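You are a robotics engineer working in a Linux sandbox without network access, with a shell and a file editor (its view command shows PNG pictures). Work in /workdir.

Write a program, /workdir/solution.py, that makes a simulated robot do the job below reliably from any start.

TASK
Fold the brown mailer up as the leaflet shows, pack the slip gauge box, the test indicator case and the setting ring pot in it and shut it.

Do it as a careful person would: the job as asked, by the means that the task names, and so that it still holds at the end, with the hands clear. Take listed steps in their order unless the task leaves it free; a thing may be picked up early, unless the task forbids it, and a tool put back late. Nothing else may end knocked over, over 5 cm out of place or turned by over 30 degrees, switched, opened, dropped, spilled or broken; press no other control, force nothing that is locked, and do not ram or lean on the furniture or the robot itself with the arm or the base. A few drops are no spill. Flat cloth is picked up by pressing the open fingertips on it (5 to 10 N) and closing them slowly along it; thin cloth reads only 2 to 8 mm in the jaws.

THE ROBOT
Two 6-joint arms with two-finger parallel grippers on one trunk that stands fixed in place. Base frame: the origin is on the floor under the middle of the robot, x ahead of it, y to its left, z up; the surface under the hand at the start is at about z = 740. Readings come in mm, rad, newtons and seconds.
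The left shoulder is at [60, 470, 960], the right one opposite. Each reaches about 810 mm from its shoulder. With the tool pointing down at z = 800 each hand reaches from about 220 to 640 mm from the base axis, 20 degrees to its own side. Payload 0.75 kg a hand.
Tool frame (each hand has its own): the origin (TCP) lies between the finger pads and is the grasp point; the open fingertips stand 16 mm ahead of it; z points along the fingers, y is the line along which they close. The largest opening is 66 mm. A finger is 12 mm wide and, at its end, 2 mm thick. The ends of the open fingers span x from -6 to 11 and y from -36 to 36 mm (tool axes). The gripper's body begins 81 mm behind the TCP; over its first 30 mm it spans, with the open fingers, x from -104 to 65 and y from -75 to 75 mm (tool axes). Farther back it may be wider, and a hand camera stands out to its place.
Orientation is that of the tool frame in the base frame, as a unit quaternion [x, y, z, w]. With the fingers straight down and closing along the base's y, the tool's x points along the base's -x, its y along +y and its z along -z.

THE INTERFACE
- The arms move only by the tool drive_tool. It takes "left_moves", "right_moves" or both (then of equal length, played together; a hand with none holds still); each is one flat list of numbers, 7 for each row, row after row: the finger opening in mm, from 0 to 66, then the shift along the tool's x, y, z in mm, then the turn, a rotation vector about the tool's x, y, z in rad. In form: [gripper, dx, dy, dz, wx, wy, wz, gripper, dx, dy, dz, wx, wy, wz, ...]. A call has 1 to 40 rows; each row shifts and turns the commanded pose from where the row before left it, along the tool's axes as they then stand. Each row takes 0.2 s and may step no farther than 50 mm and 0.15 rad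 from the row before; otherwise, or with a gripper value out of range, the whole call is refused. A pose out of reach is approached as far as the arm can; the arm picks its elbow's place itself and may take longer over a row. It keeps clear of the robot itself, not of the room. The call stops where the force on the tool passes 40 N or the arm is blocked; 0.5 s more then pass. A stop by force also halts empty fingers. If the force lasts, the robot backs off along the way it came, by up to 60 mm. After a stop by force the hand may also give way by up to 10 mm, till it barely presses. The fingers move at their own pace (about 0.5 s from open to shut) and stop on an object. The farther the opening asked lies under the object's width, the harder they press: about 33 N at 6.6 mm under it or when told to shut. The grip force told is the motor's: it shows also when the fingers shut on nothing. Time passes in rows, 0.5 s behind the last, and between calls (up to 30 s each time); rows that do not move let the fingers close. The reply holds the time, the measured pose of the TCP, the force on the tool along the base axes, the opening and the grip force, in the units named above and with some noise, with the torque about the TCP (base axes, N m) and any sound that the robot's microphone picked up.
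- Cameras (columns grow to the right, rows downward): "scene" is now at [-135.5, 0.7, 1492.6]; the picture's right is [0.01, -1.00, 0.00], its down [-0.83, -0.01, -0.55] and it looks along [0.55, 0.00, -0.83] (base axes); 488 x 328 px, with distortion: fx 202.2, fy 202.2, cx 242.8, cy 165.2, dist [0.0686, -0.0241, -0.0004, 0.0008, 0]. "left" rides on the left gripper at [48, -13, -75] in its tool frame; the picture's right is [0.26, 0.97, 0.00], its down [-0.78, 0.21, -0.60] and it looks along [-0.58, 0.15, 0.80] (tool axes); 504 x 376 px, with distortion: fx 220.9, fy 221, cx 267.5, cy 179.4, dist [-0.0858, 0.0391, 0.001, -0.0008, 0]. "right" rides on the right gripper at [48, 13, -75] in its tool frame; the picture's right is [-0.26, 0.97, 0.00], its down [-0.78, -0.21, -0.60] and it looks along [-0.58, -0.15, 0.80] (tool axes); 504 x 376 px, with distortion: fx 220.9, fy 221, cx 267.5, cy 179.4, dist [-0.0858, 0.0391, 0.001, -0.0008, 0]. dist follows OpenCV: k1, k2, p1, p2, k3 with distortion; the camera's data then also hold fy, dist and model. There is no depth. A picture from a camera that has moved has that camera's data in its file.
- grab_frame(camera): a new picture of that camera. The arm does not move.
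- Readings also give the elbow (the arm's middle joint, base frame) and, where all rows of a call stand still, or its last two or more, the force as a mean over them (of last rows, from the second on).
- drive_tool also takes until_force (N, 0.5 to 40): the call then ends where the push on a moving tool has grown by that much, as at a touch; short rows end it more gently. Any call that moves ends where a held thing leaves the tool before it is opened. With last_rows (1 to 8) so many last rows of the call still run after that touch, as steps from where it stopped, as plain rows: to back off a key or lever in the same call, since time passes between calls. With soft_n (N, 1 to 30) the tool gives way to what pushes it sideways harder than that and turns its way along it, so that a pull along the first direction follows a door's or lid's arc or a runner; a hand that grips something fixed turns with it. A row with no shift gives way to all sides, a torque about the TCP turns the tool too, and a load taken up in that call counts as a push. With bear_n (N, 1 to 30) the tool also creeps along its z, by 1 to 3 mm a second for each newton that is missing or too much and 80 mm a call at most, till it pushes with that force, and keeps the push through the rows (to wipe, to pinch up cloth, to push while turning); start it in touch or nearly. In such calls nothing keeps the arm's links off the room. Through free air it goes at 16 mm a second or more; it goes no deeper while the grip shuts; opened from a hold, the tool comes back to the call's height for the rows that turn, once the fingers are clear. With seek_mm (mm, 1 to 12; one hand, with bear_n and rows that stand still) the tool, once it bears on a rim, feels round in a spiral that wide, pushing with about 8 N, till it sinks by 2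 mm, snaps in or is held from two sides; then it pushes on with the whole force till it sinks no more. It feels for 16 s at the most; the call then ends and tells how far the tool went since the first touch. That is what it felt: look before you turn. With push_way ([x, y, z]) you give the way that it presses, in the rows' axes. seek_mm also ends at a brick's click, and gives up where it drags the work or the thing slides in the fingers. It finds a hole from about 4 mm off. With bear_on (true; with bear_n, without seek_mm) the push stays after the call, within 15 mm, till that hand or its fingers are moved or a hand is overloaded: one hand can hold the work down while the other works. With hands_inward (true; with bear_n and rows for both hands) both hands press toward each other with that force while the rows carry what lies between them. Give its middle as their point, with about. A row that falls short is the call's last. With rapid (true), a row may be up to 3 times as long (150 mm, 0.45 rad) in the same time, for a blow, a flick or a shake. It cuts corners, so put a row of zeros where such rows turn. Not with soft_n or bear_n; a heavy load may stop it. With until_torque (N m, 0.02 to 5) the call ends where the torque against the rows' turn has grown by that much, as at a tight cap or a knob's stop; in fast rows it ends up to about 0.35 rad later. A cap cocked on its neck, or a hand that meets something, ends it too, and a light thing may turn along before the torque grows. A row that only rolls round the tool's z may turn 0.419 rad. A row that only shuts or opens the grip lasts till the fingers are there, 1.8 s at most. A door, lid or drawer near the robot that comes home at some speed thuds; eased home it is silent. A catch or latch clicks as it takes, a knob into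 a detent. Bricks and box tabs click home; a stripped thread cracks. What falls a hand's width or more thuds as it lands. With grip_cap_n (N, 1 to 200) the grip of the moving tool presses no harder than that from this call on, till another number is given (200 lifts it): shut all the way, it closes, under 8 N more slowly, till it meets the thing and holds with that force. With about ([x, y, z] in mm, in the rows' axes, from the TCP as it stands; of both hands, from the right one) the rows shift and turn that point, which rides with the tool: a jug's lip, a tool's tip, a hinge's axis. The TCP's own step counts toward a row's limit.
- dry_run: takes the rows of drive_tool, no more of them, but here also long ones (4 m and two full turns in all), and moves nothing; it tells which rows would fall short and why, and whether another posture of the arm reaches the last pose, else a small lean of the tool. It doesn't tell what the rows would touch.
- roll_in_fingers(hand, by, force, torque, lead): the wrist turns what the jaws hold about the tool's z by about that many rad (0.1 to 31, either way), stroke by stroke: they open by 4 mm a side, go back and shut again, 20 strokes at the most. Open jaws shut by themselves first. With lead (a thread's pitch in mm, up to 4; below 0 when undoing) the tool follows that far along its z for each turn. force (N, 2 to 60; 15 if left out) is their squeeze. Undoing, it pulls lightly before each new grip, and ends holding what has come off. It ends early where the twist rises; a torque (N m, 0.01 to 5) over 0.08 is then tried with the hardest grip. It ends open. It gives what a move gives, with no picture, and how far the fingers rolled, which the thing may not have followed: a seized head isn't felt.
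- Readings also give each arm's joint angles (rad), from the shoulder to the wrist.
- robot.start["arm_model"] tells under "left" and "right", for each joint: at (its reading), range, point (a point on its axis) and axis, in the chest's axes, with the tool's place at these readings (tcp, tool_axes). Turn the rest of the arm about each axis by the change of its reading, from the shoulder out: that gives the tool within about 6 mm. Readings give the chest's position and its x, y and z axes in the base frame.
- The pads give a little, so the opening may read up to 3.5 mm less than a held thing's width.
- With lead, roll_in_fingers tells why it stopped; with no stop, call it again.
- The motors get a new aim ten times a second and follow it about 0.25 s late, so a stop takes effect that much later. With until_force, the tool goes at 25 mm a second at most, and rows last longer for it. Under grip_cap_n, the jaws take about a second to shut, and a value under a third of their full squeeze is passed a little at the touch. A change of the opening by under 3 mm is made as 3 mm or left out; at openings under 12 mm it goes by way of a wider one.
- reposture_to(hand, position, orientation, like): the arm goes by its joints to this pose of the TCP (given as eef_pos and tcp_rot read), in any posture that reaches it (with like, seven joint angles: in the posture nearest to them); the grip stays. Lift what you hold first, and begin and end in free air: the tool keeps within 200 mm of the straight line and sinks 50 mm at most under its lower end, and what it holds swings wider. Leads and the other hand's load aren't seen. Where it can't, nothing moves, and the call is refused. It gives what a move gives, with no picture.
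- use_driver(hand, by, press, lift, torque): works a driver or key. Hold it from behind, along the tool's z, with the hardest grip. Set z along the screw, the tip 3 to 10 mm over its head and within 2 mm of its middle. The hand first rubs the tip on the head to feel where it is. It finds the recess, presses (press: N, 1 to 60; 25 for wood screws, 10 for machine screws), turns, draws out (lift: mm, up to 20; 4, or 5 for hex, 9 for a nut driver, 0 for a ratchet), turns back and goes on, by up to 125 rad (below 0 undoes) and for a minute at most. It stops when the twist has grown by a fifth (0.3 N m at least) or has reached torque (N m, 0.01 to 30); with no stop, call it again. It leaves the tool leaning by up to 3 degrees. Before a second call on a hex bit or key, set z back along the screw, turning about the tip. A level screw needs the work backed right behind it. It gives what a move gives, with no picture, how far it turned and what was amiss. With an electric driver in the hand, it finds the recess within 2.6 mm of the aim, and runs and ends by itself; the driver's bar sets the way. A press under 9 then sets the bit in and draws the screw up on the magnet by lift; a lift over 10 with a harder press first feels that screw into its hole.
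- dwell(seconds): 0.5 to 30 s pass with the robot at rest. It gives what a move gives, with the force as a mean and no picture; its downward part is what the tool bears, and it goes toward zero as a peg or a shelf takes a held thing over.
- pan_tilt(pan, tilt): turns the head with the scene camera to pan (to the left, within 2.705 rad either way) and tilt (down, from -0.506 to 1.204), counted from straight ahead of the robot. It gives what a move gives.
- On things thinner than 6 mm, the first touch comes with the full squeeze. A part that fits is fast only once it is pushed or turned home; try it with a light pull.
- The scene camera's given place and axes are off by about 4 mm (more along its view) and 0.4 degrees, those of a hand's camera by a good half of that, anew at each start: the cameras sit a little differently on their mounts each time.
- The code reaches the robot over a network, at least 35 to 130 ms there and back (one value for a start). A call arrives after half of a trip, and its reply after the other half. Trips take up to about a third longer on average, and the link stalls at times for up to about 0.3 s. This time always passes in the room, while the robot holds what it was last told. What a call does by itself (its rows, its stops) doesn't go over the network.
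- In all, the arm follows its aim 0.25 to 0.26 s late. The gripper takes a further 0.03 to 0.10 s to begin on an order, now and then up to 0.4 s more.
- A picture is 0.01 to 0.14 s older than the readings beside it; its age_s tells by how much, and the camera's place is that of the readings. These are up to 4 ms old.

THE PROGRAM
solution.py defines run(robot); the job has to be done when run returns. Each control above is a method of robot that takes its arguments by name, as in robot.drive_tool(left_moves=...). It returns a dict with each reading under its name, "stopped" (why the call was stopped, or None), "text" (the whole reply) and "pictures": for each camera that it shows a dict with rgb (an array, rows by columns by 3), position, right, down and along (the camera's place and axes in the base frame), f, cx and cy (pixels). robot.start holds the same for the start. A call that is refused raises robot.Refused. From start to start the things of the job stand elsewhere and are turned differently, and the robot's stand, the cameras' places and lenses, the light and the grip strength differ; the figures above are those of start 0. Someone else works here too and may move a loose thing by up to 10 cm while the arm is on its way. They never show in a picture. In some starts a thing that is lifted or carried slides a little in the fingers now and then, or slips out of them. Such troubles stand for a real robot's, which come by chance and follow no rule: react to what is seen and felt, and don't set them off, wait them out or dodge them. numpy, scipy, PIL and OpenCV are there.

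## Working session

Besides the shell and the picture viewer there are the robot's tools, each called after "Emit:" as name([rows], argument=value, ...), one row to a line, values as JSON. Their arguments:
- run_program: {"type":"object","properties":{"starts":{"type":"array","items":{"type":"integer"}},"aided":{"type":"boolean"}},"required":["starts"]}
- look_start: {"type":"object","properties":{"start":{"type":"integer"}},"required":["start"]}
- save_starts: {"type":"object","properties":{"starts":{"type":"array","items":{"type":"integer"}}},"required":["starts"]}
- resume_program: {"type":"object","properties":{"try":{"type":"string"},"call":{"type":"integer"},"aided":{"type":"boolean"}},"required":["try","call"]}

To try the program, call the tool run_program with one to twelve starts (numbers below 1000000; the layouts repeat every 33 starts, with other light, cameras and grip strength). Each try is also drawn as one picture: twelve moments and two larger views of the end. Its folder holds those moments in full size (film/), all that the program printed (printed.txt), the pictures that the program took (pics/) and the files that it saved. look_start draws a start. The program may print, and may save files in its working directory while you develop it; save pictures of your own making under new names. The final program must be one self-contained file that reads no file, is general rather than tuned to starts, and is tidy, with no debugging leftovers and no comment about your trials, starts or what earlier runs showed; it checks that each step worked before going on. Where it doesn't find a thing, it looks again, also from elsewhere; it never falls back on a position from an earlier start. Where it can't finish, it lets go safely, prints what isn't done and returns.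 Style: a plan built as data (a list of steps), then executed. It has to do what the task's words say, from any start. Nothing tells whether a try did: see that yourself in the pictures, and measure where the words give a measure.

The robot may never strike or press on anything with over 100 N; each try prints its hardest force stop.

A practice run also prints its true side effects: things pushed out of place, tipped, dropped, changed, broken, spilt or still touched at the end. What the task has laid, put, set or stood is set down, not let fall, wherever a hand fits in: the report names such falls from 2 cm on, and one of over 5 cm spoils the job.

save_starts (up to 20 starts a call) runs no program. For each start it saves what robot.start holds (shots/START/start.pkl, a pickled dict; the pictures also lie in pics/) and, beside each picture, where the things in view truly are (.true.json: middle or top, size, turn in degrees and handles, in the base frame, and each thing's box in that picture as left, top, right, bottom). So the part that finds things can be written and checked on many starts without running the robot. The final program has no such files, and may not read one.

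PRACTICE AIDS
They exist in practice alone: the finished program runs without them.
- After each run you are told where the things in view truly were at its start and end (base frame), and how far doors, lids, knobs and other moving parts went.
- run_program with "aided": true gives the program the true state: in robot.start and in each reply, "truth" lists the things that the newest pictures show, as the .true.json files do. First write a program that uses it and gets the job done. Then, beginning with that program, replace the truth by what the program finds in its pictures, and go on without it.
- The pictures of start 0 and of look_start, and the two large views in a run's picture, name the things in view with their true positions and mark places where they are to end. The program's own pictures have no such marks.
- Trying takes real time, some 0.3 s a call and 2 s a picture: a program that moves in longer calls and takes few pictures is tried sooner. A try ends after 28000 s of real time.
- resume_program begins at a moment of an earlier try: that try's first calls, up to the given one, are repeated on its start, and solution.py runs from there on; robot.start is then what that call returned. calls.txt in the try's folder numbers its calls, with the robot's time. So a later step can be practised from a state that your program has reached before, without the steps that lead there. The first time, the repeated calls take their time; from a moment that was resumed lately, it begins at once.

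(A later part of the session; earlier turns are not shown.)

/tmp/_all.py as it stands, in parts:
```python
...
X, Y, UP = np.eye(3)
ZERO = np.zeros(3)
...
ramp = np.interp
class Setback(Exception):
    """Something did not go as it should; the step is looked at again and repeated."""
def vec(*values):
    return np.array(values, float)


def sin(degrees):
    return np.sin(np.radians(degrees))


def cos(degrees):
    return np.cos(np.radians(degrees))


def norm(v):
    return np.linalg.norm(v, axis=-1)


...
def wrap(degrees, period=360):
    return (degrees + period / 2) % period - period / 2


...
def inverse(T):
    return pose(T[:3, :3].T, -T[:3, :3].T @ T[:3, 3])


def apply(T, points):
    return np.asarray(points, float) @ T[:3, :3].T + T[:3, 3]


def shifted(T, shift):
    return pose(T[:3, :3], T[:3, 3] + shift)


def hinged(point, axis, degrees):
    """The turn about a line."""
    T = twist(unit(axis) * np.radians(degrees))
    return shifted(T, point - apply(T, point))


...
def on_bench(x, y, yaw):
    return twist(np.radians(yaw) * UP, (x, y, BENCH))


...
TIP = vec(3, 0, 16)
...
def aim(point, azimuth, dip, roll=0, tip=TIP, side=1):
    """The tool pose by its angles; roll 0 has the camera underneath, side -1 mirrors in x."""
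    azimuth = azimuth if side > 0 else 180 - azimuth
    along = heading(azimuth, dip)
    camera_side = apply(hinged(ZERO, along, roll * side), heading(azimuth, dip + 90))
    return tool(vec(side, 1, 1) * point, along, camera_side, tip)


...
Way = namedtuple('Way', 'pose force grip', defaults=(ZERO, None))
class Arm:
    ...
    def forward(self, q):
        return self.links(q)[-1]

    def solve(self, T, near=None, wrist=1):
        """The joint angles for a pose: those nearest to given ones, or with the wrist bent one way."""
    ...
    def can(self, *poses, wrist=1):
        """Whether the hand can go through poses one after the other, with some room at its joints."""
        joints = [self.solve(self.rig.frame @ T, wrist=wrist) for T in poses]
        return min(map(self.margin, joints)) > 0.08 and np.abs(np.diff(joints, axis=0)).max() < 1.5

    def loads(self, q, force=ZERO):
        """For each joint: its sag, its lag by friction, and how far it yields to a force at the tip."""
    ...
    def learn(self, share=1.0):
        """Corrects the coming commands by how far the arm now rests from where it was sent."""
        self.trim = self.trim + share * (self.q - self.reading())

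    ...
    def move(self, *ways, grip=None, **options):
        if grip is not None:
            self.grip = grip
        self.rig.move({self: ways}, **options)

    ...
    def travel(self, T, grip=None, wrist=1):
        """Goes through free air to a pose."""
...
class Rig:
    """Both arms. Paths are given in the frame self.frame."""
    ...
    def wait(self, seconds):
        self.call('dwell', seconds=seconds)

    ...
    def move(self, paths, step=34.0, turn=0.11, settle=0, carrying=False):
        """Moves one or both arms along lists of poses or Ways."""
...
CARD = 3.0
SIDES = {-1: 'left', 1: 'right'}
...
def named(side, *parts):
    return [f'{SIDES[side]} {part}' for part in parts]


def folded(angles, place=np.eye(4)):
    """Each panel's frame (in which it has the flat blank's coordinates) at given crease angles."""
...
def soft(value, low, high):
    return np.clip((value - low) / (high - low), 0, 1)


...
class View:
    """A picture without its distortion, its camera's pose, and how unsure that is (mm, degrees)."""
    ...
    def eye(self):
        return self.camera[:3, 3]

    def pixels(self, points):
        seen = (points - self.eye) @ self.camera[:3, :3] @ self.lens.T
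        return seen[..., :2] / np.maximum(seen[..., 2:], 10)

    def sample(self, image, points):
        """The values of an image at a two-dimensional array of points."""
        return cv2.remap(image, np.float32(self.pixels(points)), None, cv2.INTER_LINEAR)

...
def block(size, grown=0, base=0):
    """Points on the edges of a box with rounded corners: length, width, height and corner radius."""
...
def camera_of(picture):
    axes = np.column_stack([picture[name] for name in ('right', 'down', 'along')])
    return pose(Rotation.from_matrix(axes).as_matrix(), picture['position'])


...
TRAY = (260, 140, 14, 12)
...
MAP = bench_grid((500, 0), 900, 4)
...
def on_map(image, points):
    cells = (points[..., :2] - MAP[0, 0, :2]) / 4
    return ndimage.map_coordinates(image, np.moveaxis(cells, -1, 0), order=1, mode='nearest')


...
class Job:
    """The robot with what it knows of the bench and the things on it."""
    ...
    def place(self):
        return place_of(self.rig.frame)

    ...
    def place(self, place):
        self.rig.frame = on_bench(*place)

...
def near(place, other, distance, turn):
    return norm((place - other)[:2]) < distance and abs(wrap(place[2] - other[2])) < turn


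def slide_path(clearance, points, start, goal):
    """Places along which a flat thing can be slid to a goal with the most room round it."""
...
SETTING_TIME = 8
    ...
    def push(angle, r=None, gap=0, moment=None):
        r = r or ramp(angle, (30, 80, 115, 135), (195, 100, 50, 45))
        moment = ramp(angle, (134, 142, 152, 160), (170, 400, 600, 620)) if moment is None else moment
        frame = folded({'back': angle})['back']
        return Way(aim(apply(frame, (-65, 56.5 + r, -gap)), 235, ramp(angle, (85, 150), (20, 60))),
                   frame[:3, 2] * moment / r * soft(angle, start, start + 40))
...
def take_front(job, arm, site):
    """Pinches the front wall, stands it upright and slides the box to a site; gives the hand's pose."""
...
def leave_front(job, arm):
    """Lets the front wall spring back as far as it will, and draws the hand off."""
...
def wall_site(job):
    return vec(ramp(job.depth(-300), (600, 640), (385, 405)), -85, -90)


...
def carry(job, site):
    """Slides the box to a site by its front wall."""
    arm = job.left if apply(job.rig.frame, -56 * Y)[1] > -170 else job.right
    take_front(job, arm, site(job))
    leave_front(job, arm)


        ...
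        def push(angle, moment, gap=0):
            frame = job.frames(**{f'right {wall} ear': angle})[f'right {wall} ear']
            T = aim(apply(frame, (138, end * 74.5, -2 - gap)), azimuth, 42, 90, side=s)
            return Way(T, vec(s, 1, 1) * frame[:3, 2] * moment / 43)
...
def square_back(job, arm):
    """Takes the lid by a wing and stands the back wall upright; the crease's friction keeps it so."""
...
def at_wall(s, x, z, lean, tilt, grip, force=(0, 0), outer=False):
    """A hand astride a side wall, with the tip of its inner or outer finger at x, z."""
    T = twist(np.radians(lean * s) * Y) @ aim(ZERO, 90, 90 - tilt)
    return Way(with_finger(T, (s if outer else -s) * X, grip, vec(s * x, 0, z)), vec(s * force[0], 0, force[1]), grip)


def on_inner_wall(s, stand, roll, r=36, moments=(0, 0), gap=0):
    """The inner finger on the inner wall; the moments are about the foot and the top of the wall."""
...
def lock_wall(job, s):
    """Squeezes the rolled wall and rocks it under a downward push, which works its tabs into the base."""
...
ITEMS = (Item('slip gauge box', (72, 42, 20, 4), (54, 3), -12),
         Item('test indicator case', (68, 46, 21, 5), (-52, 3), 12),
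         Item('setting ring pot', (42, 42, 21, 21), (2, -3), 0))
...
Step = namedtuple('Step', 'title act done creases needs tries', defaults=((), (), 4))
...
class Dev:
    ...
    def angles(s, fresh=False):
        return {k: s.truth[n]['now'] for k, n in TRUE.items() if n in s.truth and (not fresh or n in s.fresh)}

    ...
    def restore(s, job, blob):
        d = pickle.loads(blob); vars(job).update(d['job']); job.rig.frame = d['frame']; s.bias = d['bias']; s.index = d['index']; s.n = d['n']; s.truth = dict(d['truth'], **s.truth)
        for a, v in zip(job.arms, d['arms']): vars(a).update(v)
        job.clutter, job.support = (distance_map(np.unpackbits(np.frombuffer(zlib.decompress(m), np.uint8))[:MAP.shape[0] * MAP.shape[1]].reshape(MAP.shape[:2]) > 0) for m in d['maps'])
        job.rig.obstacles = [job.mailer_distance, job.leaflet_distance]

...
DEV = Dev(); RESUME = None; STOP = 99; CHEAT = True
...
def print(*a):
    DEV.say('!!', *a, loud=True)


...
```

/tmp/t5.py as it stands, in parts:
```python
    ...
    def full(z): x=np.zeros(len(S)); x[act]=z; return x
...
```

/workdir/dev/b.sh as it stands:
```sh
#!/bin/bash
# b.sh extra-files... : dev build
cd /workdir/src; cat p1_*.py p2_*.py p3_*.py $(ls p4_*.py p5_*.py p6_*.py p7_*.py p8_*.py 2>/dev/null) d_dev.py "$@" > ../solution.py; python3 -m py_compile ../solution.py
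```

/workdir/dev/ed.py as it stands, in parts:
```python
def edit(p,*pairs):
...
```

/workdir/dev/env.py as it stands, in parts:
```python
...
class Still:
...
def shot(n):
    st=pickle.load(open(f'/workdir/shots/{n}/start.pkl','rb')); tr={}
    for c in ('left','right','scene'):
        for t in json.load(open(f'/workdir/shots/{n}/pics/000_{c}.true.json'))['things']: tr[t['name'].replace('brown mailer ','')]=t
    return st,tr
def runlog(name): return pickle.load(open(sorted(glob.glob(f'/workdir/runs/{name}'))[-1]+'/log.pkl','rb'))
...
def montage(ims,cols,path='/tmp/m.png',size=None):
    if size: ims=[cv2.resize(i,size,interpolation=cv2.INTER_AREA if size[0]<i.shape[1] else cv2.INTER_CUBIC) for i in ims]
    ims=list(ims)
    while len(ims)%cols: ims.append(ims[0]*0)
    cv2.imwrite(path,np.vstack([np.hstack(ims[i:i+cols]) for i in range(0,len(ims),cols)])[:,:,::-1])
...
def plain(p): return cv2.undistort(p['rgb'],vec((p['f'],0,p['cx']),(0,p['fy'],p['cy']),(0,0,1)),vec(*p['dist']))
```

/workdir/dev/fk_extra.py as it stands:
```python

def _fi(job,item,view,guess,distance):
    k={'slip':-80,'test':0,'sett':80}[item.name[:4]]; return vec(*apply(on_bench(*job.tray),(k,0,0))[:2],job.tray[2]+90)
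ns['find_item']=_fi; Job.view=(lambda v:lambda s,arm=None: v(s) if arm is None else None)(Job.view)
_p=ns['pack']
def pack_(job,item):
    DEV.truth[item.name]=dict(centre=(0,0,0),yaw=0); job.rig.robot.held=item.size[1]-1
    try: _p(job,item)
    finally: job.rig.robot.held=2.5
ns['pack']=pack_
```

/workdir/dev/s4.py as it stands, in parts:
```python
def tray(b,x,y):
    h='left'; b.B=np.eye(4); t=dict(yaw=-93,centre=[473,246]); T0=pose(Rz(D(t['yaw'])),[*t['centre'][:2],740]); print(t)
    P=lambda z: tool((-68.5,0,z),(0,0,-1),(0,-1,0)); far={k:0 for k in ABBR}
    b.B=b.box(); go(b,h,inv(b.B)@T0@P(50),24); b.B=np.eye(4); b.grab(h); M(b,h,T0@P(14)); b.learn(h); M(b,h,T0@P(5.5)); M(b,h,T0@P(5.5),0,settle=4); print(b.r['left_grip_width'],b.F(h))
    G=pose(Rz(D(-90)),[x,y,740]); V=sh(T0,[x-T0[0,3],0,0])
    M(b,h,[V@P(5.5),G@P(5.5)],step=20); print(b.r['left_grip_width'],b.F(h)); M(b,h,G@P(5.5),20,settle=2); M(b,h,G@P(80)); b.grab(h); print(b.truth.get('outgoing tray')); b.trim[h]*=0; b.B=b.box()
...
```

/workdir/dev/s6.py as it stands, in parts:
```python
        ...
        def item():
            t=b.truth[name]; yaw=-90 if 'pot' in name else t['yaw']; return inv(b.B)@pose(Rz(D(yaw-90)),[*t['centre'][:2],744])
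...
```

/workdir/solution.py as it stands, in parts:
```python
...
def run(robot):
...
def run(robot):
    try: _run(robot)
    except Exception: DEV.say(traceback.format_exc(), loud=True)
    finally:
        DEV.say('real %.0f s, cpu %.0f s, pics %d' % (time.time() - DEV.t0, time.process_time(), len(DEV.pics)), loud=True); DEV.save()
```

View /tmp/m.png

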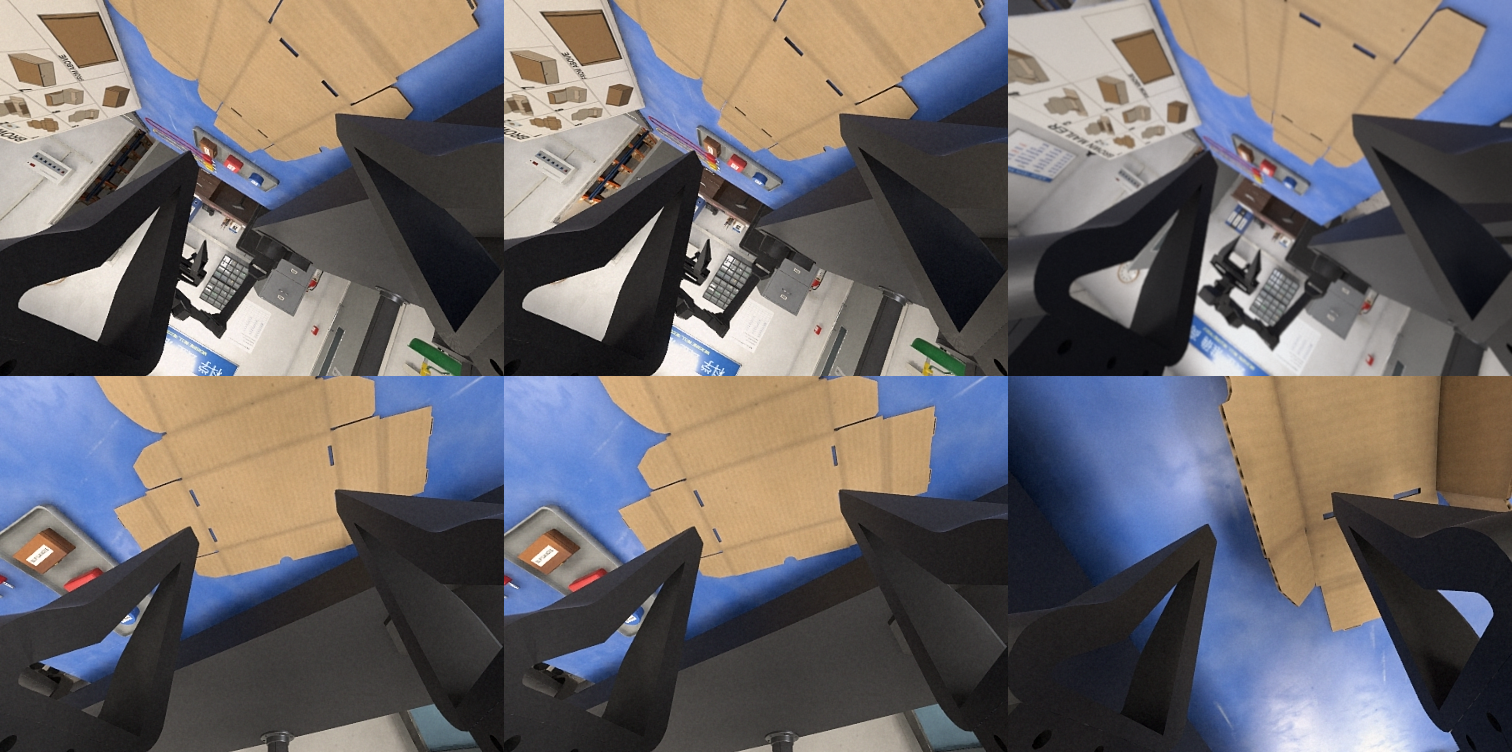

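```bash
cd /workdir; cat > /tmp/a.py <<'E'
exec(open('/workdir/dev/env.py').read())
ims=[]
for r,n in (('072_start6',45),('072_start6',49),('072_start3',34)):
    L=runlog(r); p=[p for p in L['pics'] if p['n']==n][0]
    job=pickle.loads(L['snaps'][-1][2]); A=job['arms'][1]
    rig=Rig(Still(shot(6)[0])); a=rig.right; q=a.solve(camera_of(p)@inverse(a.lens_mount)); q=a.solve(camera_of(p)@inverse(a.lens_mount),np.delete(np.array([l for l in L['log'] if l[0]<n and 'right_joint angles' in l[3]][-1][3]['right_joint angles']),2))
    cam=a.forward(q+A['offsets'])@a.lens_mount@A['mount_error']; v=View(p,cam,(1,1))
    im=cv2.resize(np.uint8(255*(plain(p)/255.)**.5),None,fx=2,fy=2,interpolation=cv2.INTER_CUBIC)
    for x,z,c in ((175,833,(255,0,0)),(175,770,(0,255,0)),(175,740,(255,255,0)),(140,740,(0,255,255))):
        P=vec(*[(x,y,z) for y in range(-600,700,25)]); P=P[(P-v.eye)@cam[:3,2]>30]
        for u,w in v.pixels(P)*2: cv2.circle(im,(int(u),int(w)),2,c,-1)
    ims.append(im[200:,:])
montage(ims[:2],1)
E
python3 /tmp/a.py
```

```text
(no output)
```

View /tmp/m.png

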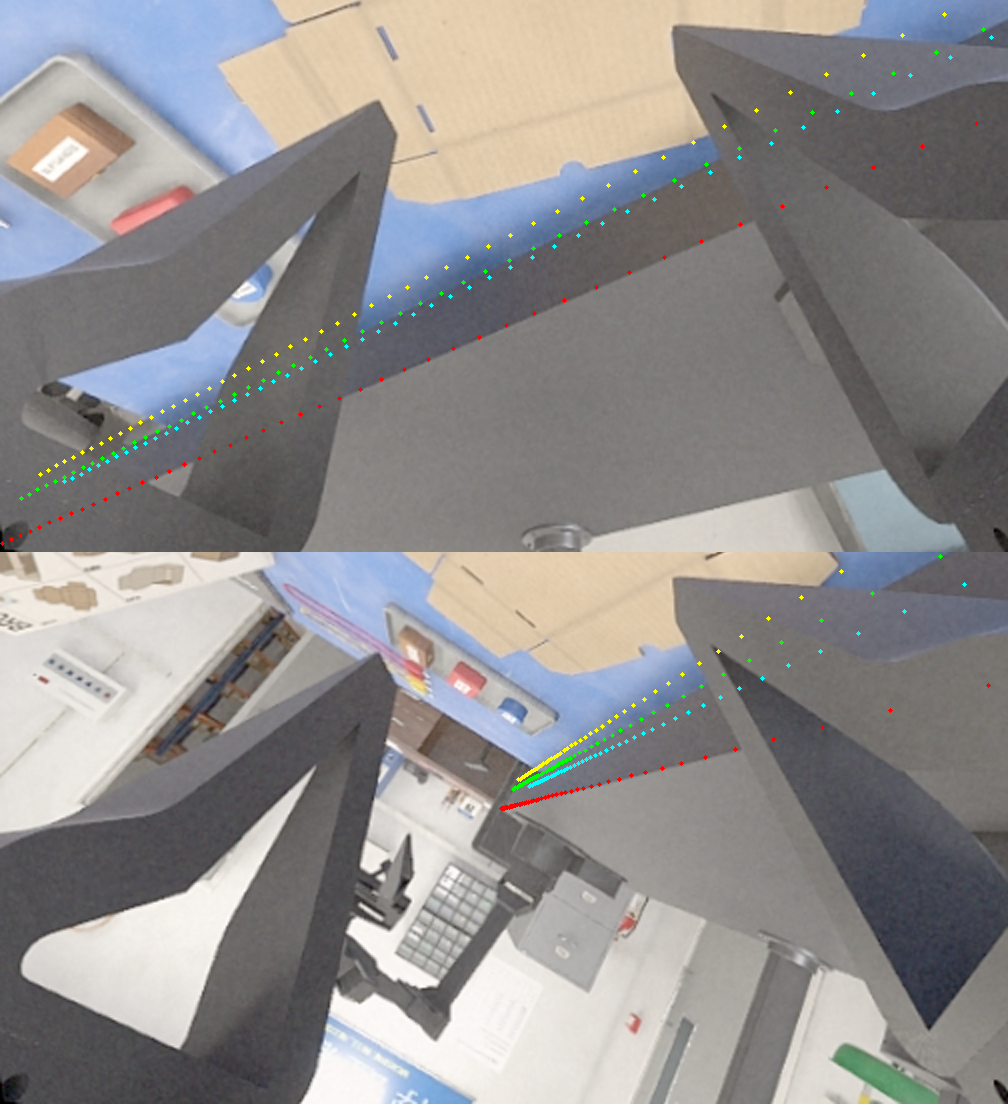

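```bash
cd /workdir; cat > /tmp/a.py <<'E'
exec(open('/workdir/dev/env.py').read())
for n in range(33):
    st,tr=shot(n); t=tr.get('outgoing tray'); m=tr['brown mailer']
    it=[tr.get(i.name) for i in ITEMS]
    oth={k:np.round(v['centre'][:2]).astype(int).tolist() for k,v in tr.items() if 'centre' in v and ('lead' in k or 'plug' in k) and v['centre'][1]>0}
    print(n,'tray',t and (t['centre'][:2],t['yaw']),'blank',m['centre'][:2],m['yaw'],'items x',[i and int(i['centre'][0]-t['centre'][0]) for i in it] if t else None, 'plugs x',sorted({v[0] for v in oth.values()})[:1],'y',sorted({v[1] for v in oth.values()})[::3])
E
python3 /tmp/a.py
```

```text
0 tray ([440.0, 142.0], 0.0) blank [403.0, -262.0] -102.0 items x [0, 0, 0] plugs x [] y []
1 tray None blank [305.0, -253.0] -70.0 items x None plugs x [] y []
2 tray None blank [398.0, -346.0] -82.0 items x None plugs x [] y []
3 tray ([446.0, 7.0], -94.0) blank [360.0, -369.0] -96.0 items x [80, 0, -77] plugs x [502] y [145]
4 tray ([487.0, 37.0], -93.0) blank [387.0, -242.0] -88.0 items x [80, 0, -77] plugs x [] y []
5 tray None blank [403.0, -304.0] -82.0 items x None plugs x [] y []
6 tray ([358.0, 19.0], -95.0) blank [312.0, -312.0] -107.0 items x [79, 0, -78] plugs x [452] y [185]
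7 tray None blank [361.0, -150.0] -81.0 items x None plugs x [] y []
8 tray ([382.0, 180.0], 173.0) blank [432.0, -245.0] -132.0 items x [-10, 0, 10] plugs x [552] y [245]
9 tray ([474.0, 218.0], -95.0) blank [352.0, -125.0] -106.0 items x [79, 0, -78] plugs x [] y []
10 tray ([483.0, 175.0], 92.0) blank [396.0, -139.0] -88.0 items x [-80, 0, 78] plugs x [] y []
11 tray ([420.0, 42.0], -88.0) blank [460.0, -292.0] -176.0 items x [80, 0, -78] plugs x [] y []
12 tray ([410.0, 133.0], -86.0) blank [368.0, -233.0] -105.0 items x [80, 0, -78] plugs x [] y []
13 tray ([384.0, 94.0], -157.0) blank [417.0, -262.0] -79.0 items x [31, 0, -30] plugs x [] y []
14 tray ([502.0, 211.0], 79.0) blank [339.0, -64.0] -86.0 items x [-79, 0, 77] plugs x [502] y [345]
15 tray ([436.0, 94.0], 20.0) blank [479.0, -287.0] -108.0 items x [-28, 0, 27] plugs x [] y []
16 tray ([411.0, 172.0], -81.0) blank [321.0, -134.0] -90.0 items x [79, 0, -77] plugs x [] y []
17 tray ([405.0, 133.0], -91.0) blank [426.0, -152.0] -106.0 items x [81, 1, -77] plugs x [552] y [285]
18 tray ([445.0, 90.0], -88.0) blank [430.0, -258.0] -90.0 items x [80, 0, -78] plugs x [] y []
19 tray ([503.0, 135.0], -100.0) blank [340.0, -209.0] -82.0 items x [79, 0, -77] plugs x [552] y [295]
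20 tray ([427.0, 141.0], -31.0) blank [463.0, -187.0] -122.0 items x [42, 0, -40] plugs x [602] y [195]
21 tray None blank [348.0, -287.0] -95.0 items x None plugs x [] y []
22 tray None blank [364.0, -213.0] -79.0 items x None plugs x [] y []
23 tray ([466.0, 155.0], -97.0) blank [366.0, -157.0] -60.0 items x [80, 0, -77] plugs x [] y []
24 tray ([473.0, 246.0], -93.0) blank [348.0, -96.0] -87.0 items x [80, 0, -78] plugs x [552] y [385]
25 tray ([395.0, 46.0], -93.0) blank [436.0, -322.0] -70.0 items x [80, 0, -77] plugs x [] y []
26 tray None blank [358.0, -87.0] -54.0 items x None plugs x [] y []
27 tray ([379.0, 61.0], -86.0) blank [369.0, -233.0] -105.0 items x [80, 0, -78] plugs x [] y []
28 tray ([437.0, 250.0], 164.0) blank [389.0, -111.0] -93.0 items x [-22, 0, 21] plugs x [602] y [335]
29 tray ([472.0, 211.0], -109.0) blank [360.0, -80.0] -70.0 items x [75, 0, -74] plugs x [552] y [345]
30 tray ([430.0, 151.0], -84.0) blank [394.0, -284.0] -77.0 items x [80, 0, -78] plugs x [] y []
31 tray None blank [471.0, -247.0] 129.0 items x None plugs x [] y []
32 tray None blank [353.0, -146.0] -138.0 items x None plugs x [] y []
```

```bash
cd /workdir; cat > /tmp/a.py <<'E'
exec(open('/workdir/dev/env.py').read())
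ims=[]
for r in ('072_start6','072_start3','071_start14'):
    L=runlog(r); job=Job(Still(shot(6)[0])); DEV.restore(job,L['snaps'][1][2])
    p=L['pics'][0]; v=View(p,camera_of(p),(1,1)); im=v.sample(plain(p),MAP).copy()
    im=cv2.resize(im,None,fx=3,fy=3,interpolation=cv2.INTER_CUBIC)
    def px(P): return np.int32(((np.asarray(P)[...,:2]-MAP[0,0,:2])/4*3+1)[...,::-1])
    for m,c in ((job.clutter,(255,0,0)),(job.support,(0,255,0))):
        cs,_=cv2.findContours(np.uint8(cv2.resize(np.float32(m),None,fx=3,fy=3)<=0),cv2.RETR_LIST,cv2.CHAIN_APPROX_NONE); cv2.drawContours(im,cs,-1,c,1)
    cv2.polylines(im,[px(apply(on_bench(*job.tray_away),block(TRAY)[:16]))],True,(255,255,0))
    a,b=px((80,-250)),px((760,600)); ims.append(im[a[1]:b[1],a[0]:b[0]][::-1,::-1]); print(job.tray_away)
montage(ims,3)
E
python3 /tmp/a.py
```

```text
[320. 315. 180.]
[335. 320. 180.]
[340. 360. 180.]
```

View /tmp/m.png

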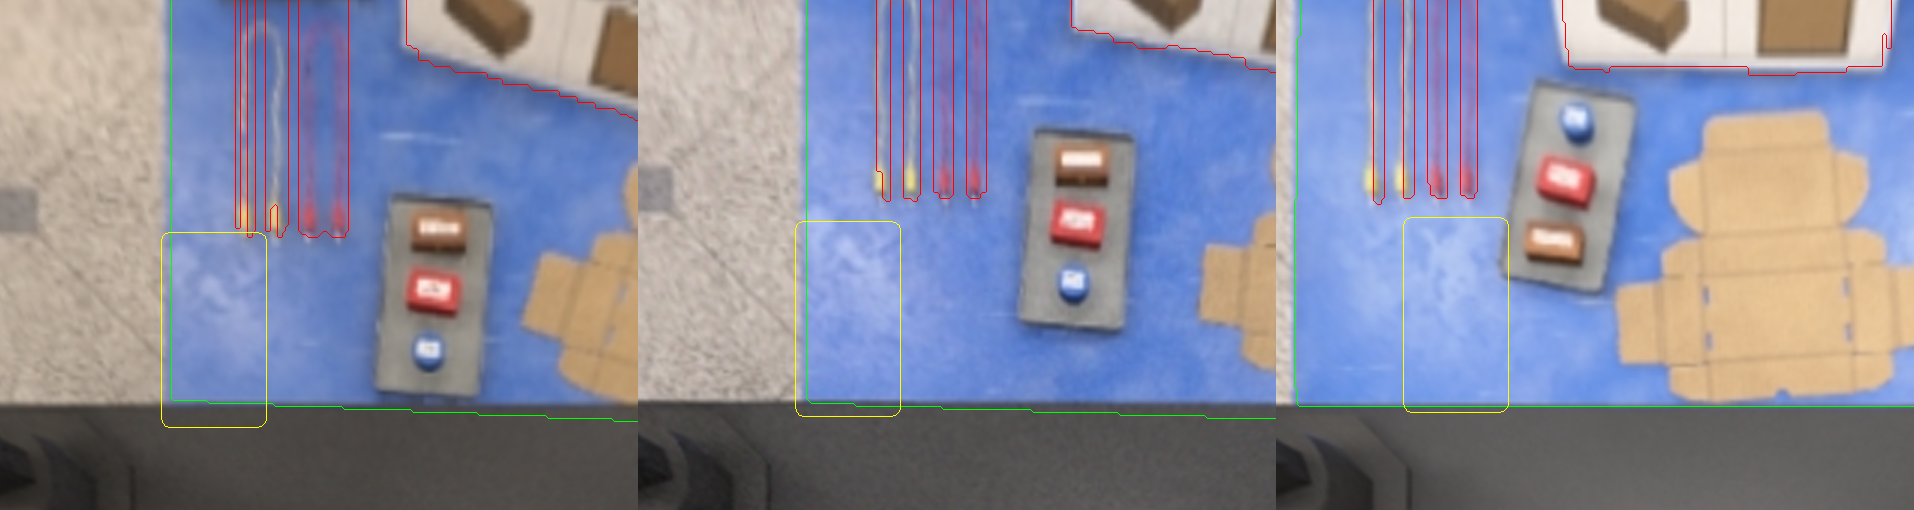

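```bash
cd /workdir; cp -r src /tmp/src_072; cat > /tmp/e.py <<'E'
import sys; sys.path.insert(0,'/workdir/dev'); from ed import edit
edit('p4', '''    ring = (middles + (radius + grown) * np.stack([cos(turns), sin(turns)], -1)).reshape(-1, 2)
    return np.vstack([np.c_[ring, np.full(len(ring), z)] for z in (base, base + height)])
''', '''    ring = (middles + (radius + grown) * np.stack([cos(turns), sin(turns)], -1)).reshape(-1, 2)
    return np.vstack([np.c_[ring, np.full(len(ring), z)] for z in (base, base + height)])


def rim_of(size):
    """Points close together all round the foot of a block."""
    ring = block(size)[:16]
    return np.vstack([np.linspace(a, b, 1 + int(norm(b - a) / 10)) for a, b in zip(ring, np.roll(ring, -1, 0))])
''')
edit('p6', ('def slide_path', 'def find_tray'), '''def slide_path(clearance, points, start, goal):
    """The start, a place on the way and the goal of a flat thing's slide with the most room round it."""
    goal = vec(*goal[:2], start[2] + wrap(goal[2] - start[2]))

    def cost(middle):
        places = np.vstack([np.linspace(start, middle, 7)[1:], np.linspace(middle, goal, 7)[1:]])
        spots = vec(*(apply(on_bench(*place), points) for place in places))
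        room = np.minimum(on_map(clearance, spots), 2 * (spots[..., 0] - UNDER_STAND) + 30).min(1)
        return (np.maximum(30 - room, 0) ** 2).sum() + norm(middle - start) + norm(goal - middle)
    middles = (vec(x, y, yaw) for yaw in (start[2], goal[2])
               for x in np.linspace(min(start[0], goal[0]) - 40, max(start[0], goal[0]), 6)
               for y in np.linspace(start[1], goal[1], 5))
    first = min(middles, key=cost)
    simplex = first + np.vstack([ZERO, 10 * np.eye(3)])
    return [start, optimize.fmin(cost, first, maxfun=80, initial_simplex=simplex, disp=False), goal]


def tray_parking(job):
    """The place at the bench's front left where the tray is least in the way."""
    rim = rim_of(TRAY)

    def cost(place):
        points = apply(on_bench(*place), rim)
        lacks = (24 - on_map(job.clutter, points), UNDER_STAND - points[:, 0],
                 30 - on_map(job.support, 0.25 * points[:, :2] + 0.75 * place[:2]),
                 (-30 - on_map(job.support, points)) / 8, (290 - points[:, 1]) / 4)
        return (4 * np.maximum(lacks, 0).max(1).sum() + 0.1 * place[1] + 0.3 * abs(place[0] - 390)
                + 0.3 * abs(place[2] - job.tray[2]))
    yaws = 90 * (job.tray[2] // 90 + vec(0, 1))
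    return min((vec(x, y, yaw) for x in range(280, 440, 6) for y in range(240, 460, 6) for yaw in yaws), key=cost)


''',
'np.minimum(job.clutter, mailer + 20), block(TRAY), job.tray, goal)', 'np.minimum(job.clutter, mailer + 20), rim_of(TRAY), job.tray, goal)',
'range(-164, -145, 3))', 'range(-158, -145, 3))',
'''        poses = [aim(spot, np.degrees(np.arctan2(way[1], way[0])) + swing * arm.side, dip) for spot in spots]
''', '''        azimuth = np.degrees(np.arctan2(way[1], way[0])) + swing * arm.side
        poses = [aim(spot + 0.5 * UP, azimuth, dip, tip=TIP + 5 * X) for spot in spots]
''',
'''    hold = aim((-165, -15, CARD), -73 - job.place[2], 45, -45)
''', '''    holds = [aim((-176, -15, CARD), azimuth, 45, -45) for azimuth in (65, 69, 73, 77, 81, 86)]
    hold = next((T for T in holds if holder.can(shifted(T, 47 * UP), T)), holds[-1])
''',
('''    arm.move(*(push(a) for a in (137, 142, 147, 152, top)))''', '''    job.rig.wait(SETTING_TIME)
    DEV.st('held\''''), '''    arm.move(*(push(a) for a in (137, 142, 146)))
    angle = 146
    for _ in range(24):     # the ears bear on the side walls and give way only slowly
        DEV.st('%d' % angle, arm)  #dev
        if angle < top and arm.felt < 24:
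            angle = min(angle + 3, top)
            arm.move(push(angle))
        elif angle < top or (arm.at - arm.goal)[2, 3] > 6:
            job.rig.wait(1.5)
''',
('''    arm.move(squeeze(0, 44, 26), squeeze(0, 36, 16)''', '''    for lean in (-6, 5, -6'''), '''    arm.move(squeeze(0, 44, 26), squeeze(0, 36, 16), settle=2)
    for z in (10, 7, 6):
        arm.learn(0.7)
        arm.move(squeeze(0, 32, z), settle=3)
        DEV.st('low', arm)  #dev
        arm.move(squeeze(0, 26, z).pose, grip=0, settle=5)
        for lean in (5, -4, 5, -4, 0):
            if arm.width > 12:
                DEV.st('stall', arm)  #dev
                arm.move(squeeze(lean, arm.width, z + 2).pose, settle=3)
        if arm.width < 12:
            break
        arm.move(squeeze(0, 34, 14), settle=3)
''',
'def squeeze(lean, width, z=14):', 'def squeeze(lean, width, z=11):',
'arm.move(squeeze(0, 14, 17), settle=3)', 'arm.move(squeeze(0, 14, 14), settle=3)',
('''def roll_wall(job, s):''', None), '''def reroll_wall(job, s):
    """Stands up a side wall that has sprung back half rolled, with the outer finger against its outside."""
    arm, start = job.arms[s > 0], job.angles[f'{SIDES[s]} outer']

    def outside(stand, grip=46, back=0):
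        x, _, z = apply(folded({'right outer': stand})['right outer'], (140 + back, 0, -1 - back / 2))
        return at_wall(s, x, z, 116 - stand, 0, grip, outer=True)
    arm.travel(outside(start, 62, 50).pose, 62)
    arm.move(outside(start, 62, 8), *map(outside, np.linspace(start + 5, 90, 5)), step=20)
    DEV.st('stood', arm)  #dev
    arm.move(at_wall(s, 101, 36, 14, 12, 42, outer=True), at_wall(s, 101, 30, 4, 25, 38, outer=True), step=6)
    DEV.st('rolled', arm)  #dev


def roll_wall(job, s):
    """Rolls a side wall over the ears and locks it, while the other hand holds the front wall upright."""
    arm, holder = job.arms[s > 0], job.arms[s < 0]
    stand, top, inner = (job.angles[name] for name in named(s, 'outer', 'top', 'inner'))
    roll = top + inner
    hold = take_front(job, holder, wall_site(job))
    bearing = Way(hold, -12 * UP)
    holder.move(bearing, step=6)
    if not job.notes & {'left wall', 'right wall'} and roll < 160:
        square_back(job, arm)
    if roll >= 160:
        arm.travel(at_wall(s, 70, 80, 0, 25, 44).pose, 44)
    elif stand > 30 and roll > 45:
        reroll_wall(job, s)
    else:
        if stand + roll / 2 < 18:
            holder.move(hold)
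            arm.travel(on_inner_wall(s, 14, 0, 90).pose, 0)
            holder.move(hinged(-208 * s * X, -s * Y, 5) @ hold)
            DEV.st('tilt', arm.other)  #dev
            arm.move(on_inner_wall(s, 4, 0, 65), on_inner_wall(s, 4, 0))
            holder.move(hold, bearing, step=6)
            DEV.st('under', arm)  #dev
        else:
            start = on_inner_wall(s, stand, roll, gap=25)
            arm.travel(start.pose, start.grip)
        arm.move(*(on_inner_wall(s, a, max(roll, 30 * soft(a, 10, 40)), 36, (100, 120 * soft(a, 10, 40)))
                   for a in range(15, 86, 10) if a > min(stand, 80)))
        DEV.st('stood', arm)  #dev
        arm.move(*(on_inner_wall(s, 90, a, ramp(a, (90, 135), (36, 30)), (100, 90))
                   for a in (40, 50, 60, 75, 90, 105, 120, 135) if a > min(roll, 130)), step=10)
        DEV.st('rolled', arm)  #dev
    if (arm.at - arm.goal)[2, 3] > 7:
        raise Setback('the inner wall has caught on an ear')
    lock_wall(job, s)
    leave_front(job, holder)
''')
edit('p5', 'TRAY_FLOOR = 4\n', 'TRAY_FLOOR = 4\nUNDER_STAND = 152       # flat things may go this far under the robot\'s stand\n')
edit('p2', '''    @property
    def other(self):''', '''    @property
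    def felt(self):
        return norm(vec(*self.rig.reply[self.name + '_wrist_force']))

    @property
    def other(self):''')
edit('p8', '''lambda job: near(job.place, job.flat_site, 14, 5), tries=8)
''', '''lambda job: near(job.place, job.flat_site, 14, 5), tries=8)
FOR_BACK = Step('bring the blank back between the hands', lambda job: carry(job, lambda job: job.flat_site),
                lambda job: near(job.place, job.flat_site, 24, 7), ['front'])
''', "['back', 'lid'], tries=2),", "['back', 'lid'], [FOR_BACK], 3),")
E
python3 /tmp/e.py; dev/b.sh; time python3 dev/fk.py 6 3 14 0 8 13 15 20 28 | cut -c1-250
```

```text
6 t 732 leaf [ 640. -145.  -16.] tray [360.3  21.7 176. ] [286. 324. 180.] drags 3 {'back wall up:bench': -3, 'back wall up:leaf': 1, 'lip gauge bo:lim': 0, 'etting ring :stand': -14, 'ings in and :stand': 3}
3 t 731 leaf [ 685. -185.  -10.] tray [449.   12.3 176. ] [334. 324. 180.] drags 3 {'back wall up:bench': -4, 'lip gauge bo:lim': 0, 'ings in and :stand': 3}
14 t 695 leaf [670.   0.   0.] tray [502.7 208.3 169.5] [340. 360. 180.] drags 2 {'back wall up:bench': -3, 'lip gauge bo:lim': 0, 'ings in and :stand': 3}
0 t 734 leaf [ 770. -230.   -4.] tray [439.7 136.   91. ] [394. 360. 180.] drags 3 {'back wall up:bench': -4, 'lip gauge bo:lim': 0, 'ings in and :stand': 3}
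8 t 716 leaf [740. -35. -16.] tray [379.  182.7  83. ] [382. 360.   0.] drags 2 {'back wall up:bench': -1, 'ings in and :stand': 3}
13 t 737 leaf [ 720. -280.  -12.] tray [397.7  96.3 112. ] [388. 336. 180.] drags 3 {'back wall up:bench': 1, 'lip gauge bo:lim': 0, 'ings in and :stand': 3}
15 t 732 leaf [ 790. -175.    4.] tray [442.  101.  110.5] [400. 336. 180.] drags 3 {'back wall up:bench': -4, 'lip gauge bo:lim': 0, 'ings in and :stand': 3}
20 t 721 leaf [895. -65.  -2.] tray [432.7 147.7  59. ] [376. 360.   0.] drags 2 {'back wall up:bench': -3, 'ings in and :stand': 3}
28 t 732 leaf [750.  20.   0.] tray [432.7 255.   75. ] [388. 420.  90.] drags 2 {'back wall up:bench': -3, 'lip gauge bo:lim': 0, 'ings in and :stand': 3}
real	0m57.808s
user	0m55.980s
sys	0m0.408s
```

```bash
cd /workdir; cat > /tmp/a.py <<'E'
import pickle
L=pickle.load(open('/workdir/runs/072_start28/log.pkl','rb'))
for l in L['log'][345:350]: print(l[0],l[1],list(l[3].keys())[:30], l[3].get('time_s'))
E
python3 /tmp/a.py; sed -n '345,352p' runs/072_start28/calls.txt | cut -c1-200
```

```text
346 dwell ['stopped', 'text', 'time_s', 'left_eef_pos', 'left_tcp_rot', 'left_wrist_force', 'left_mean force', 'left_wrist_torque', 'left_grip_width', 'left_gripper_force', 'left_joint angles', 'left_elbow', 'right_eef_pos', 'right_tcp_rot', 'right_wrist_force', 'right_mean force', 'right_wrist_torque', 'right_grip_width', 'right_gripper_force', 'right_joint angles', 'right_elbow', 'chest position', 'chest axes', 'head pan, tilt', 'truth'] 589.9
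347 grab_frame ['stopped', 'text', 'taken', 'truth'] None
348 grab_frame ['stopped', 'text', 'taken', 'truth'] None
349 grab_frame ['stopped', 'text', 'taken', 'truth'] None
350 drive_tool ['stopped', 'text', 'time_s', 'left_eef_pos', 'left_tcp_rot', 'left_wrist_force', 'left_wrist_torque', 'left_grip_width', 'left_gripper_force', 'left_joint angles', 'left_elbow', 'right_eef_pos', 'right_tcp_rot', 'right_wrist_force', 'right_wrist_torque', 'right_grip_width', 'right_gripper_force', 'right_joint angles', 'right_elbow', "right joints allow a turn about the tool's z of", 'chest position', 'chest axes', 'head pan, tilt', 'truth'] 596.4
345 588.8 s drive_tool
346 589.9 s dwell
347 589.9 s grab_frame
348 590.0 s grab_frame
349 590.1 s grab_frame
350 596.4 s drive_tool
351 596.4 s grab_frame
352 597.4 s drive_tool
```

```bash
cd /workdir; cat > dev/rs.py <<'E'
"""rs.py RUNGLOB:n|title[:STOP] ... [CHEAT=..]: build solution.py that resumes at those snaps (keyed by robot time)"""
import sys,glob,pickle,zlib,base64,subprocess
R={}; extra=[]
for a in sys.argv[1:]:
    if '=' in a: extra.append(a); continue
    g,k,*stop=a.split(':'); d=sorted(glob.glob('/workdir/runs/'+g))[-1]; L=pickle.load(open(d+'/log.pkl','rb'))
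    n,t,b=[s for s in L['snaps'] if (s[0]==int(k) if k.isdigit() else k in s[1])][-1 if k.isdigit() else 0]
    l=[l for l in L['log'] if l[0]<=n and 'time_s' in l[3]][-1]
    R[l[3]['time_s']]=(base64.b64encode(zlib.compress(b)),int(stop[0]) if stop else 99,l[0]); print(d.split('/')[-1],'call',l[0],t,l[3]['time_s'])
open('/tmp/extra.py','w').write(f"\nRESUME={R!r}\n"+''.join(x+'\n' for x in extra))
subprocess.run(['/workdir/dev/b.sh','/tmp/extra.py'])
E
cat > /tmp/e.py <<'E'
import sys; sys.path.insert(0,'/workdir/dev'); from ed import edit
edit('d_', '''            if RESUME: s.restore(job, zlib.decompress(base64.b64decode(RESUME)))
        if index < s.index or index >= STOP: return True''', '''            s.stop = STOP
            if RESUME:
                blob, count, n = RESUME[min(RESUME, key=lambda t: abs(t - job.rig.reply['time_s']))]
                s.restore(job, zlib.decompress(base64.b64decode(blob))); s.n = n; s.stop = s.index + count
        if index < s.index or index >= s.stop: return True''')
edit('p7', "turns = (-90, 90) if item.roll else job.tray[2] - place[2] + vec(0, 180)", "turns = (-90, 90) if item.roll else range(0, 360, 30)")
E
python3 /tmp/e.py; python3 dev/rs.py 072_start28:349:1 072_start6:205:1 072_start3:'left wall':1
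```

```text
072_start28 call 346 roll the left wall and lock it 589.9
072_start6 call 202 stand the back wall up 318.7
072_start3 call 313 roll the left wall and lock it 549.1
```

Emit:
resume_program(try="072_start28", call=346, aided=true)

```text
start 28: the program ran to its end; ended at 717 s after 83 calls; force stops 0; side effects: parcel tray was pushed out of place; picture: runs/073_start28/film.png
truly, at the start (base frame, mm): brown mailer middle [389.0, -111.0, 741.0], turned -93.0 degrees; slip gauge box middle [415.0, 173.0, 754.0], turned 168.0 degrees; brown mailer inside top [393.0, -111.0, 743.0], turned -93.0 degrees; test indicator case middle [437.0, 250.0, 754.0], turned 159.0 degrees; setting ring pot middle [458.0, 326.0, 754.0], turned 164.0 degrees; outgoing tray middle [437.0, 250.0, 747.0], turned 164.0 degrees; brown mailer front wall middle [307.0, -106.0, 741.0], turned to -0.0 degrees (shut 90.0, open 0.0); brown mailer left front ear middle [315.0, 13.0, 741.0], turned to -0.0 degrees (shut 90.0, open 0.0); brown mailer left inner wall middle [400.0, 73.0, 741.0], turned to 0.0 degrees (shut 90.0, open 0.0); red banana plug middle [602.0, 295.0, 746.0], turned -90.0 degrees; brown mailer left outer wall middle [397.0, 14.0, 741.0], turned to -0.0 degrees (shut 90.0, open 0.0); red banana plug middle [602.0, 335.0, 746.0], turned -90.0 degrees; brown mailer left wall top middle [399.0, 44.0, 741.0], turned to 0.0 degrees (shut 90.0, open 0.0); yellow banana plug middle [602.0, 380.0, 746.0], turned -90.0 degrees; brown mailer right front ear middle [301.0, -226.0, 741.0], turned to -0.0 degrees (shut 90.0, open 0.0); yellow banana plug middle [602.0, 420.0, 746.0], turned -90.0 degrees
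truly, at the end (base frame, mm): brown mailer middle [405.0, -94.0, 741.0], turned -91.0 degrees; slip gauge box middle [396.0, 331.0, 754.0], turned -175.0 degrees; brown mailer inside top [409.0, -94.0, 743.0], turned -91.0 degrees; test indicator case middle [395.0, 411.0, 754.0], turned 176.0 degrees; setting ring pot middle [393.0, 489.0, 754.0], turned -179.0 degrees; brown mailer left lid wing middle [462.0, 11.0, 851.0], turned to 0.1 degrees (shut 90.0, open 0.0); brown mailer right lid wing middle [458.0, -201.0, 851.0], turned to -0.1 degrees (shut 90.0, open 0.0); brown mailer tuck flap middle [459.0, -95.0, 927.0], turned to 1.2 degrees (shut 90.0, open 0.0); brown mailer left inner wall middle [407.0, 16.0, 807.0], turned to 35.8 degrees (shut 90.0, open 0.0); brown mailer right wall top middle [403.0, -189.0, 795.0], turned to 80.1 degrees (shut 90.0, open 0.0); brown mailer left wall top middle [407.0, 37.0, 786.0], turned to 51.7 degrees (shut 90.0, open 0.0); brown mailer lid middle [460.0, -95.0, 849.0], turned to -0.2 degrees (shut 90.0, open 0.0); brown mailer right front ear middle [371.0, -188.0, 767.0], turned to 89.5 degrees (shut 90.0, open 0.0); brown mailer right inner wall middle [403.0, -185.0, 770.0], turned to 99.0 degrees (shut 90.0, open 0.0); brown mailer right outer wall middle [403.0, -192.0, 768.0], turned to 89.6 degrees (shut 90.0, open 0.0); brown mailer left front ear middle [375.0, 1.0, 767.0], turned to 90.3 degrees (shut 90.0, open 0.0)
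truly, parts that move: brown mailer front wall turns from 90 (shut) to 0 (open) degrees: -0 at the start, -0 to 90.5 on the way, 89.4 at the end; brown mailer left front ear turns from 90 (shut) to 0 (open) degrees: -0 at the start, -0 to 155.7 on the way, 90.3 at the end; brown mailer left inner wall turns from 90 (shut) to 0 (open) degrees: 0 at the start, 0 to 72.2 on the way, 35.8 at the end; brown mailer left outer wall turns from 90 (shut) to 0 (open) degrees: -0 at the start, -0.1 to 90.5 on the way, 51.4 at the end; brown mailer left wall top turns from 90 (shut) to 0 (open) degrees: 0 at the start, -0.5 to 98.6 on the way, 51.7 at the end; brown mailer right front ear turns from 90 (shut) to 0 (open) degrees: -0 at the start, -0 to 152.6 on the way, 89.5 at the end; brown mailer left back ear turns from 90 (shut) to 0 (open) degrees: 0 at the start, -74.6 to 150.9 on the way, 90 at the end; brown mailer back wall turns from 90 (shut) to 0 (open) degrees: -0 at the start, -0 to 161.3 on the way, 90.6 at the end
```

Emit:
resume_program(try="072_start6", call=202, aided=true)

```text
start 6: the program ran to its end; ended at 361 s after 23 calls; force stops 1, the hardest at 40 N; side effects: kelvin yellow lead a was pushed out of place; parcel tray was pushed out of place; picture: runs/074_start6/film.png
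truly, at the start (base frame, mm): brown mailer middle [312.0, -312.0, 741.0], turned -107.0 degrees; slip gauge box middle [437.0, 12.0, 754.0], turned -91.0 degrees; brown mailer inside top [316.0, -313.0, 743.0], turned -107.0 degrees; test indicator case middle [358.0, 19.0, 754.0], turned -100.0 degrees; setting ring pot middle [280.0, 26.0, 754.0], turned -95.0 degrees; outgoing tray middle [358.0, 19.0, 747.0], turned -95.0 degrees; brown mailer left inner wall middle [365.0, -136.0, 741.0], turned to 0.0 degrees (shut 90.0, open 0.0); brown mailer left front ear middle [268.0, -174.0, 741.0], turned to -0.0 degrees (shut 90.0, open 0.0); brown mailer left wall top middle [356.0, -164.0, 741.0], turned to 0.0 degrees (shut 90.0, open 0.0); brown mailer left outer wall middle [348.0, -192.0, 741.0], turned to -0.0 degrees (shut 90.0, open 0.0); red banana plug middle [452.0, 145.0, 746.0], turned -90.0 degrees; red banana plug middle [452.0, 185.0, 746.0], turned -90.0 degrees; brown mailer right back ear middle [356.0, -450.0, 741.0], turned to 0.0 degrees (shut 90.0, open 0.0); brown mailer back wall middle [392.0, -336.0, 741.0], turned to -0.0 degrees (shut 90.0, open 0.0); brown mailer right lid wing middle [440.0, -461.0, 741.0], turned to 0.0 degrees (shut 90.0, open 0.0); brown mailer lid middle [469.0, -359.0, 741.0], turned to -0.0 degrees (shut 90.0, open 0.0)
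truly, at the end (base frame, mm): brown mailer middle [394.0, -36.0, 742.0], turned -160.0 degrees; slip gauge box middle [403.0, 316.0, 754.0], turned -87.0 degrees; brown mailer inside top [396.0, -40.0, 743.0], turned -160.0 degrees; test indicator case middle [323.0, 318.0, 754.0], turned -96.0 degrees; setting ring pot middle [245.0, 319.0, 754.0], turned -89.0 degrees; brown mailer tuck flap middle [403.0, -60.0, 924.0], turned to 1.4 degrees (shut 90.0, open 0.0); brown mailer right lid wing middle [308.0, -109.0, 849.0], turned to 0.2 degrees (shut 90.0, open 0.0); brown mailer lid middle [408.0, -73.0, 848.0], turned to 1.2 degrees (shut 90.0, open 0.0); brown mailer right back ear middle [312.0, -140.0, 769.0], turned to -43.5 degrees (shut 90.0, open 0.0); brown mailer front wall middle [368.0, 36.0, 758.0], turned to 39.6 degrees (shut 90.0, open 0.0); brown mailer left lid wing middle [508.0, -36.0, 849.0], turned to 0.1 degrees (shut 90.0, open 0.0); brown mailer back wall middle [412.0, -86.0, 768.0], turned to 98.8 degrees (shut 90.0, open 0.0); brown mailer left front ear middle [481.0, 76.0, 758.0], turned to 0.0 degrees (shut 90.0, open 0.0); brown mailer right front ear middle [256.0, -6.0, 758.0], turned to 0.0 degrees (shut 90.0, open 0.0); brown mailer right outer wall middle [277.0, -79.0, 742.0], turned to 0.0 degrees (shut 90.0, open 0.0); brown mailer right wall top middle [249.0, -90.0, 742.0], turned to 0.0 degrees (shut 90.0, open 0.0)
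truly, parts that move: brown mailer left inner wall turns from 90 (shut) to 0 (open) degrees: 0 at the start, 0 to 0.5 on the way, 0.3 at the end; brown mailer left front ear turns from 90 (shut) to 0 (open) degrees: -0 at the start, -0 to -0 on the way, 0 at the end; brown mailer left wall top turns from 90 (shut) to 0 (open) degrees: 0 at the start, -0.4 to 0.2 on the way, -0.3 at the end; brown mailer left outer wall turns from 90 (shut) to 0 (open) degrees: -0 at the start, -0.1 to 3 on the way, 0 at the end; brown mailer right back ear turns from 90 (shut) to 0 (open) degrees: 0 at the start, -43.5 to 0.1 on the way, -43.5 at the end; brown mailer back wall turns from 90 (shut) to 0 (open) degrees: -0 at the start, -0 to 161.9 on the way, 98.8 at the end; brown mailer right lid wing turns from 90 (shut) to 0 (open) degrees: 0 at the start, 0 to 0.2 on the way, 0.2 at the end; brown mailer lid turns from 90 (shut) to 0 (open) degrees: -0 at the start, -0 to 1.5 on the way, 1.2 at the end
```

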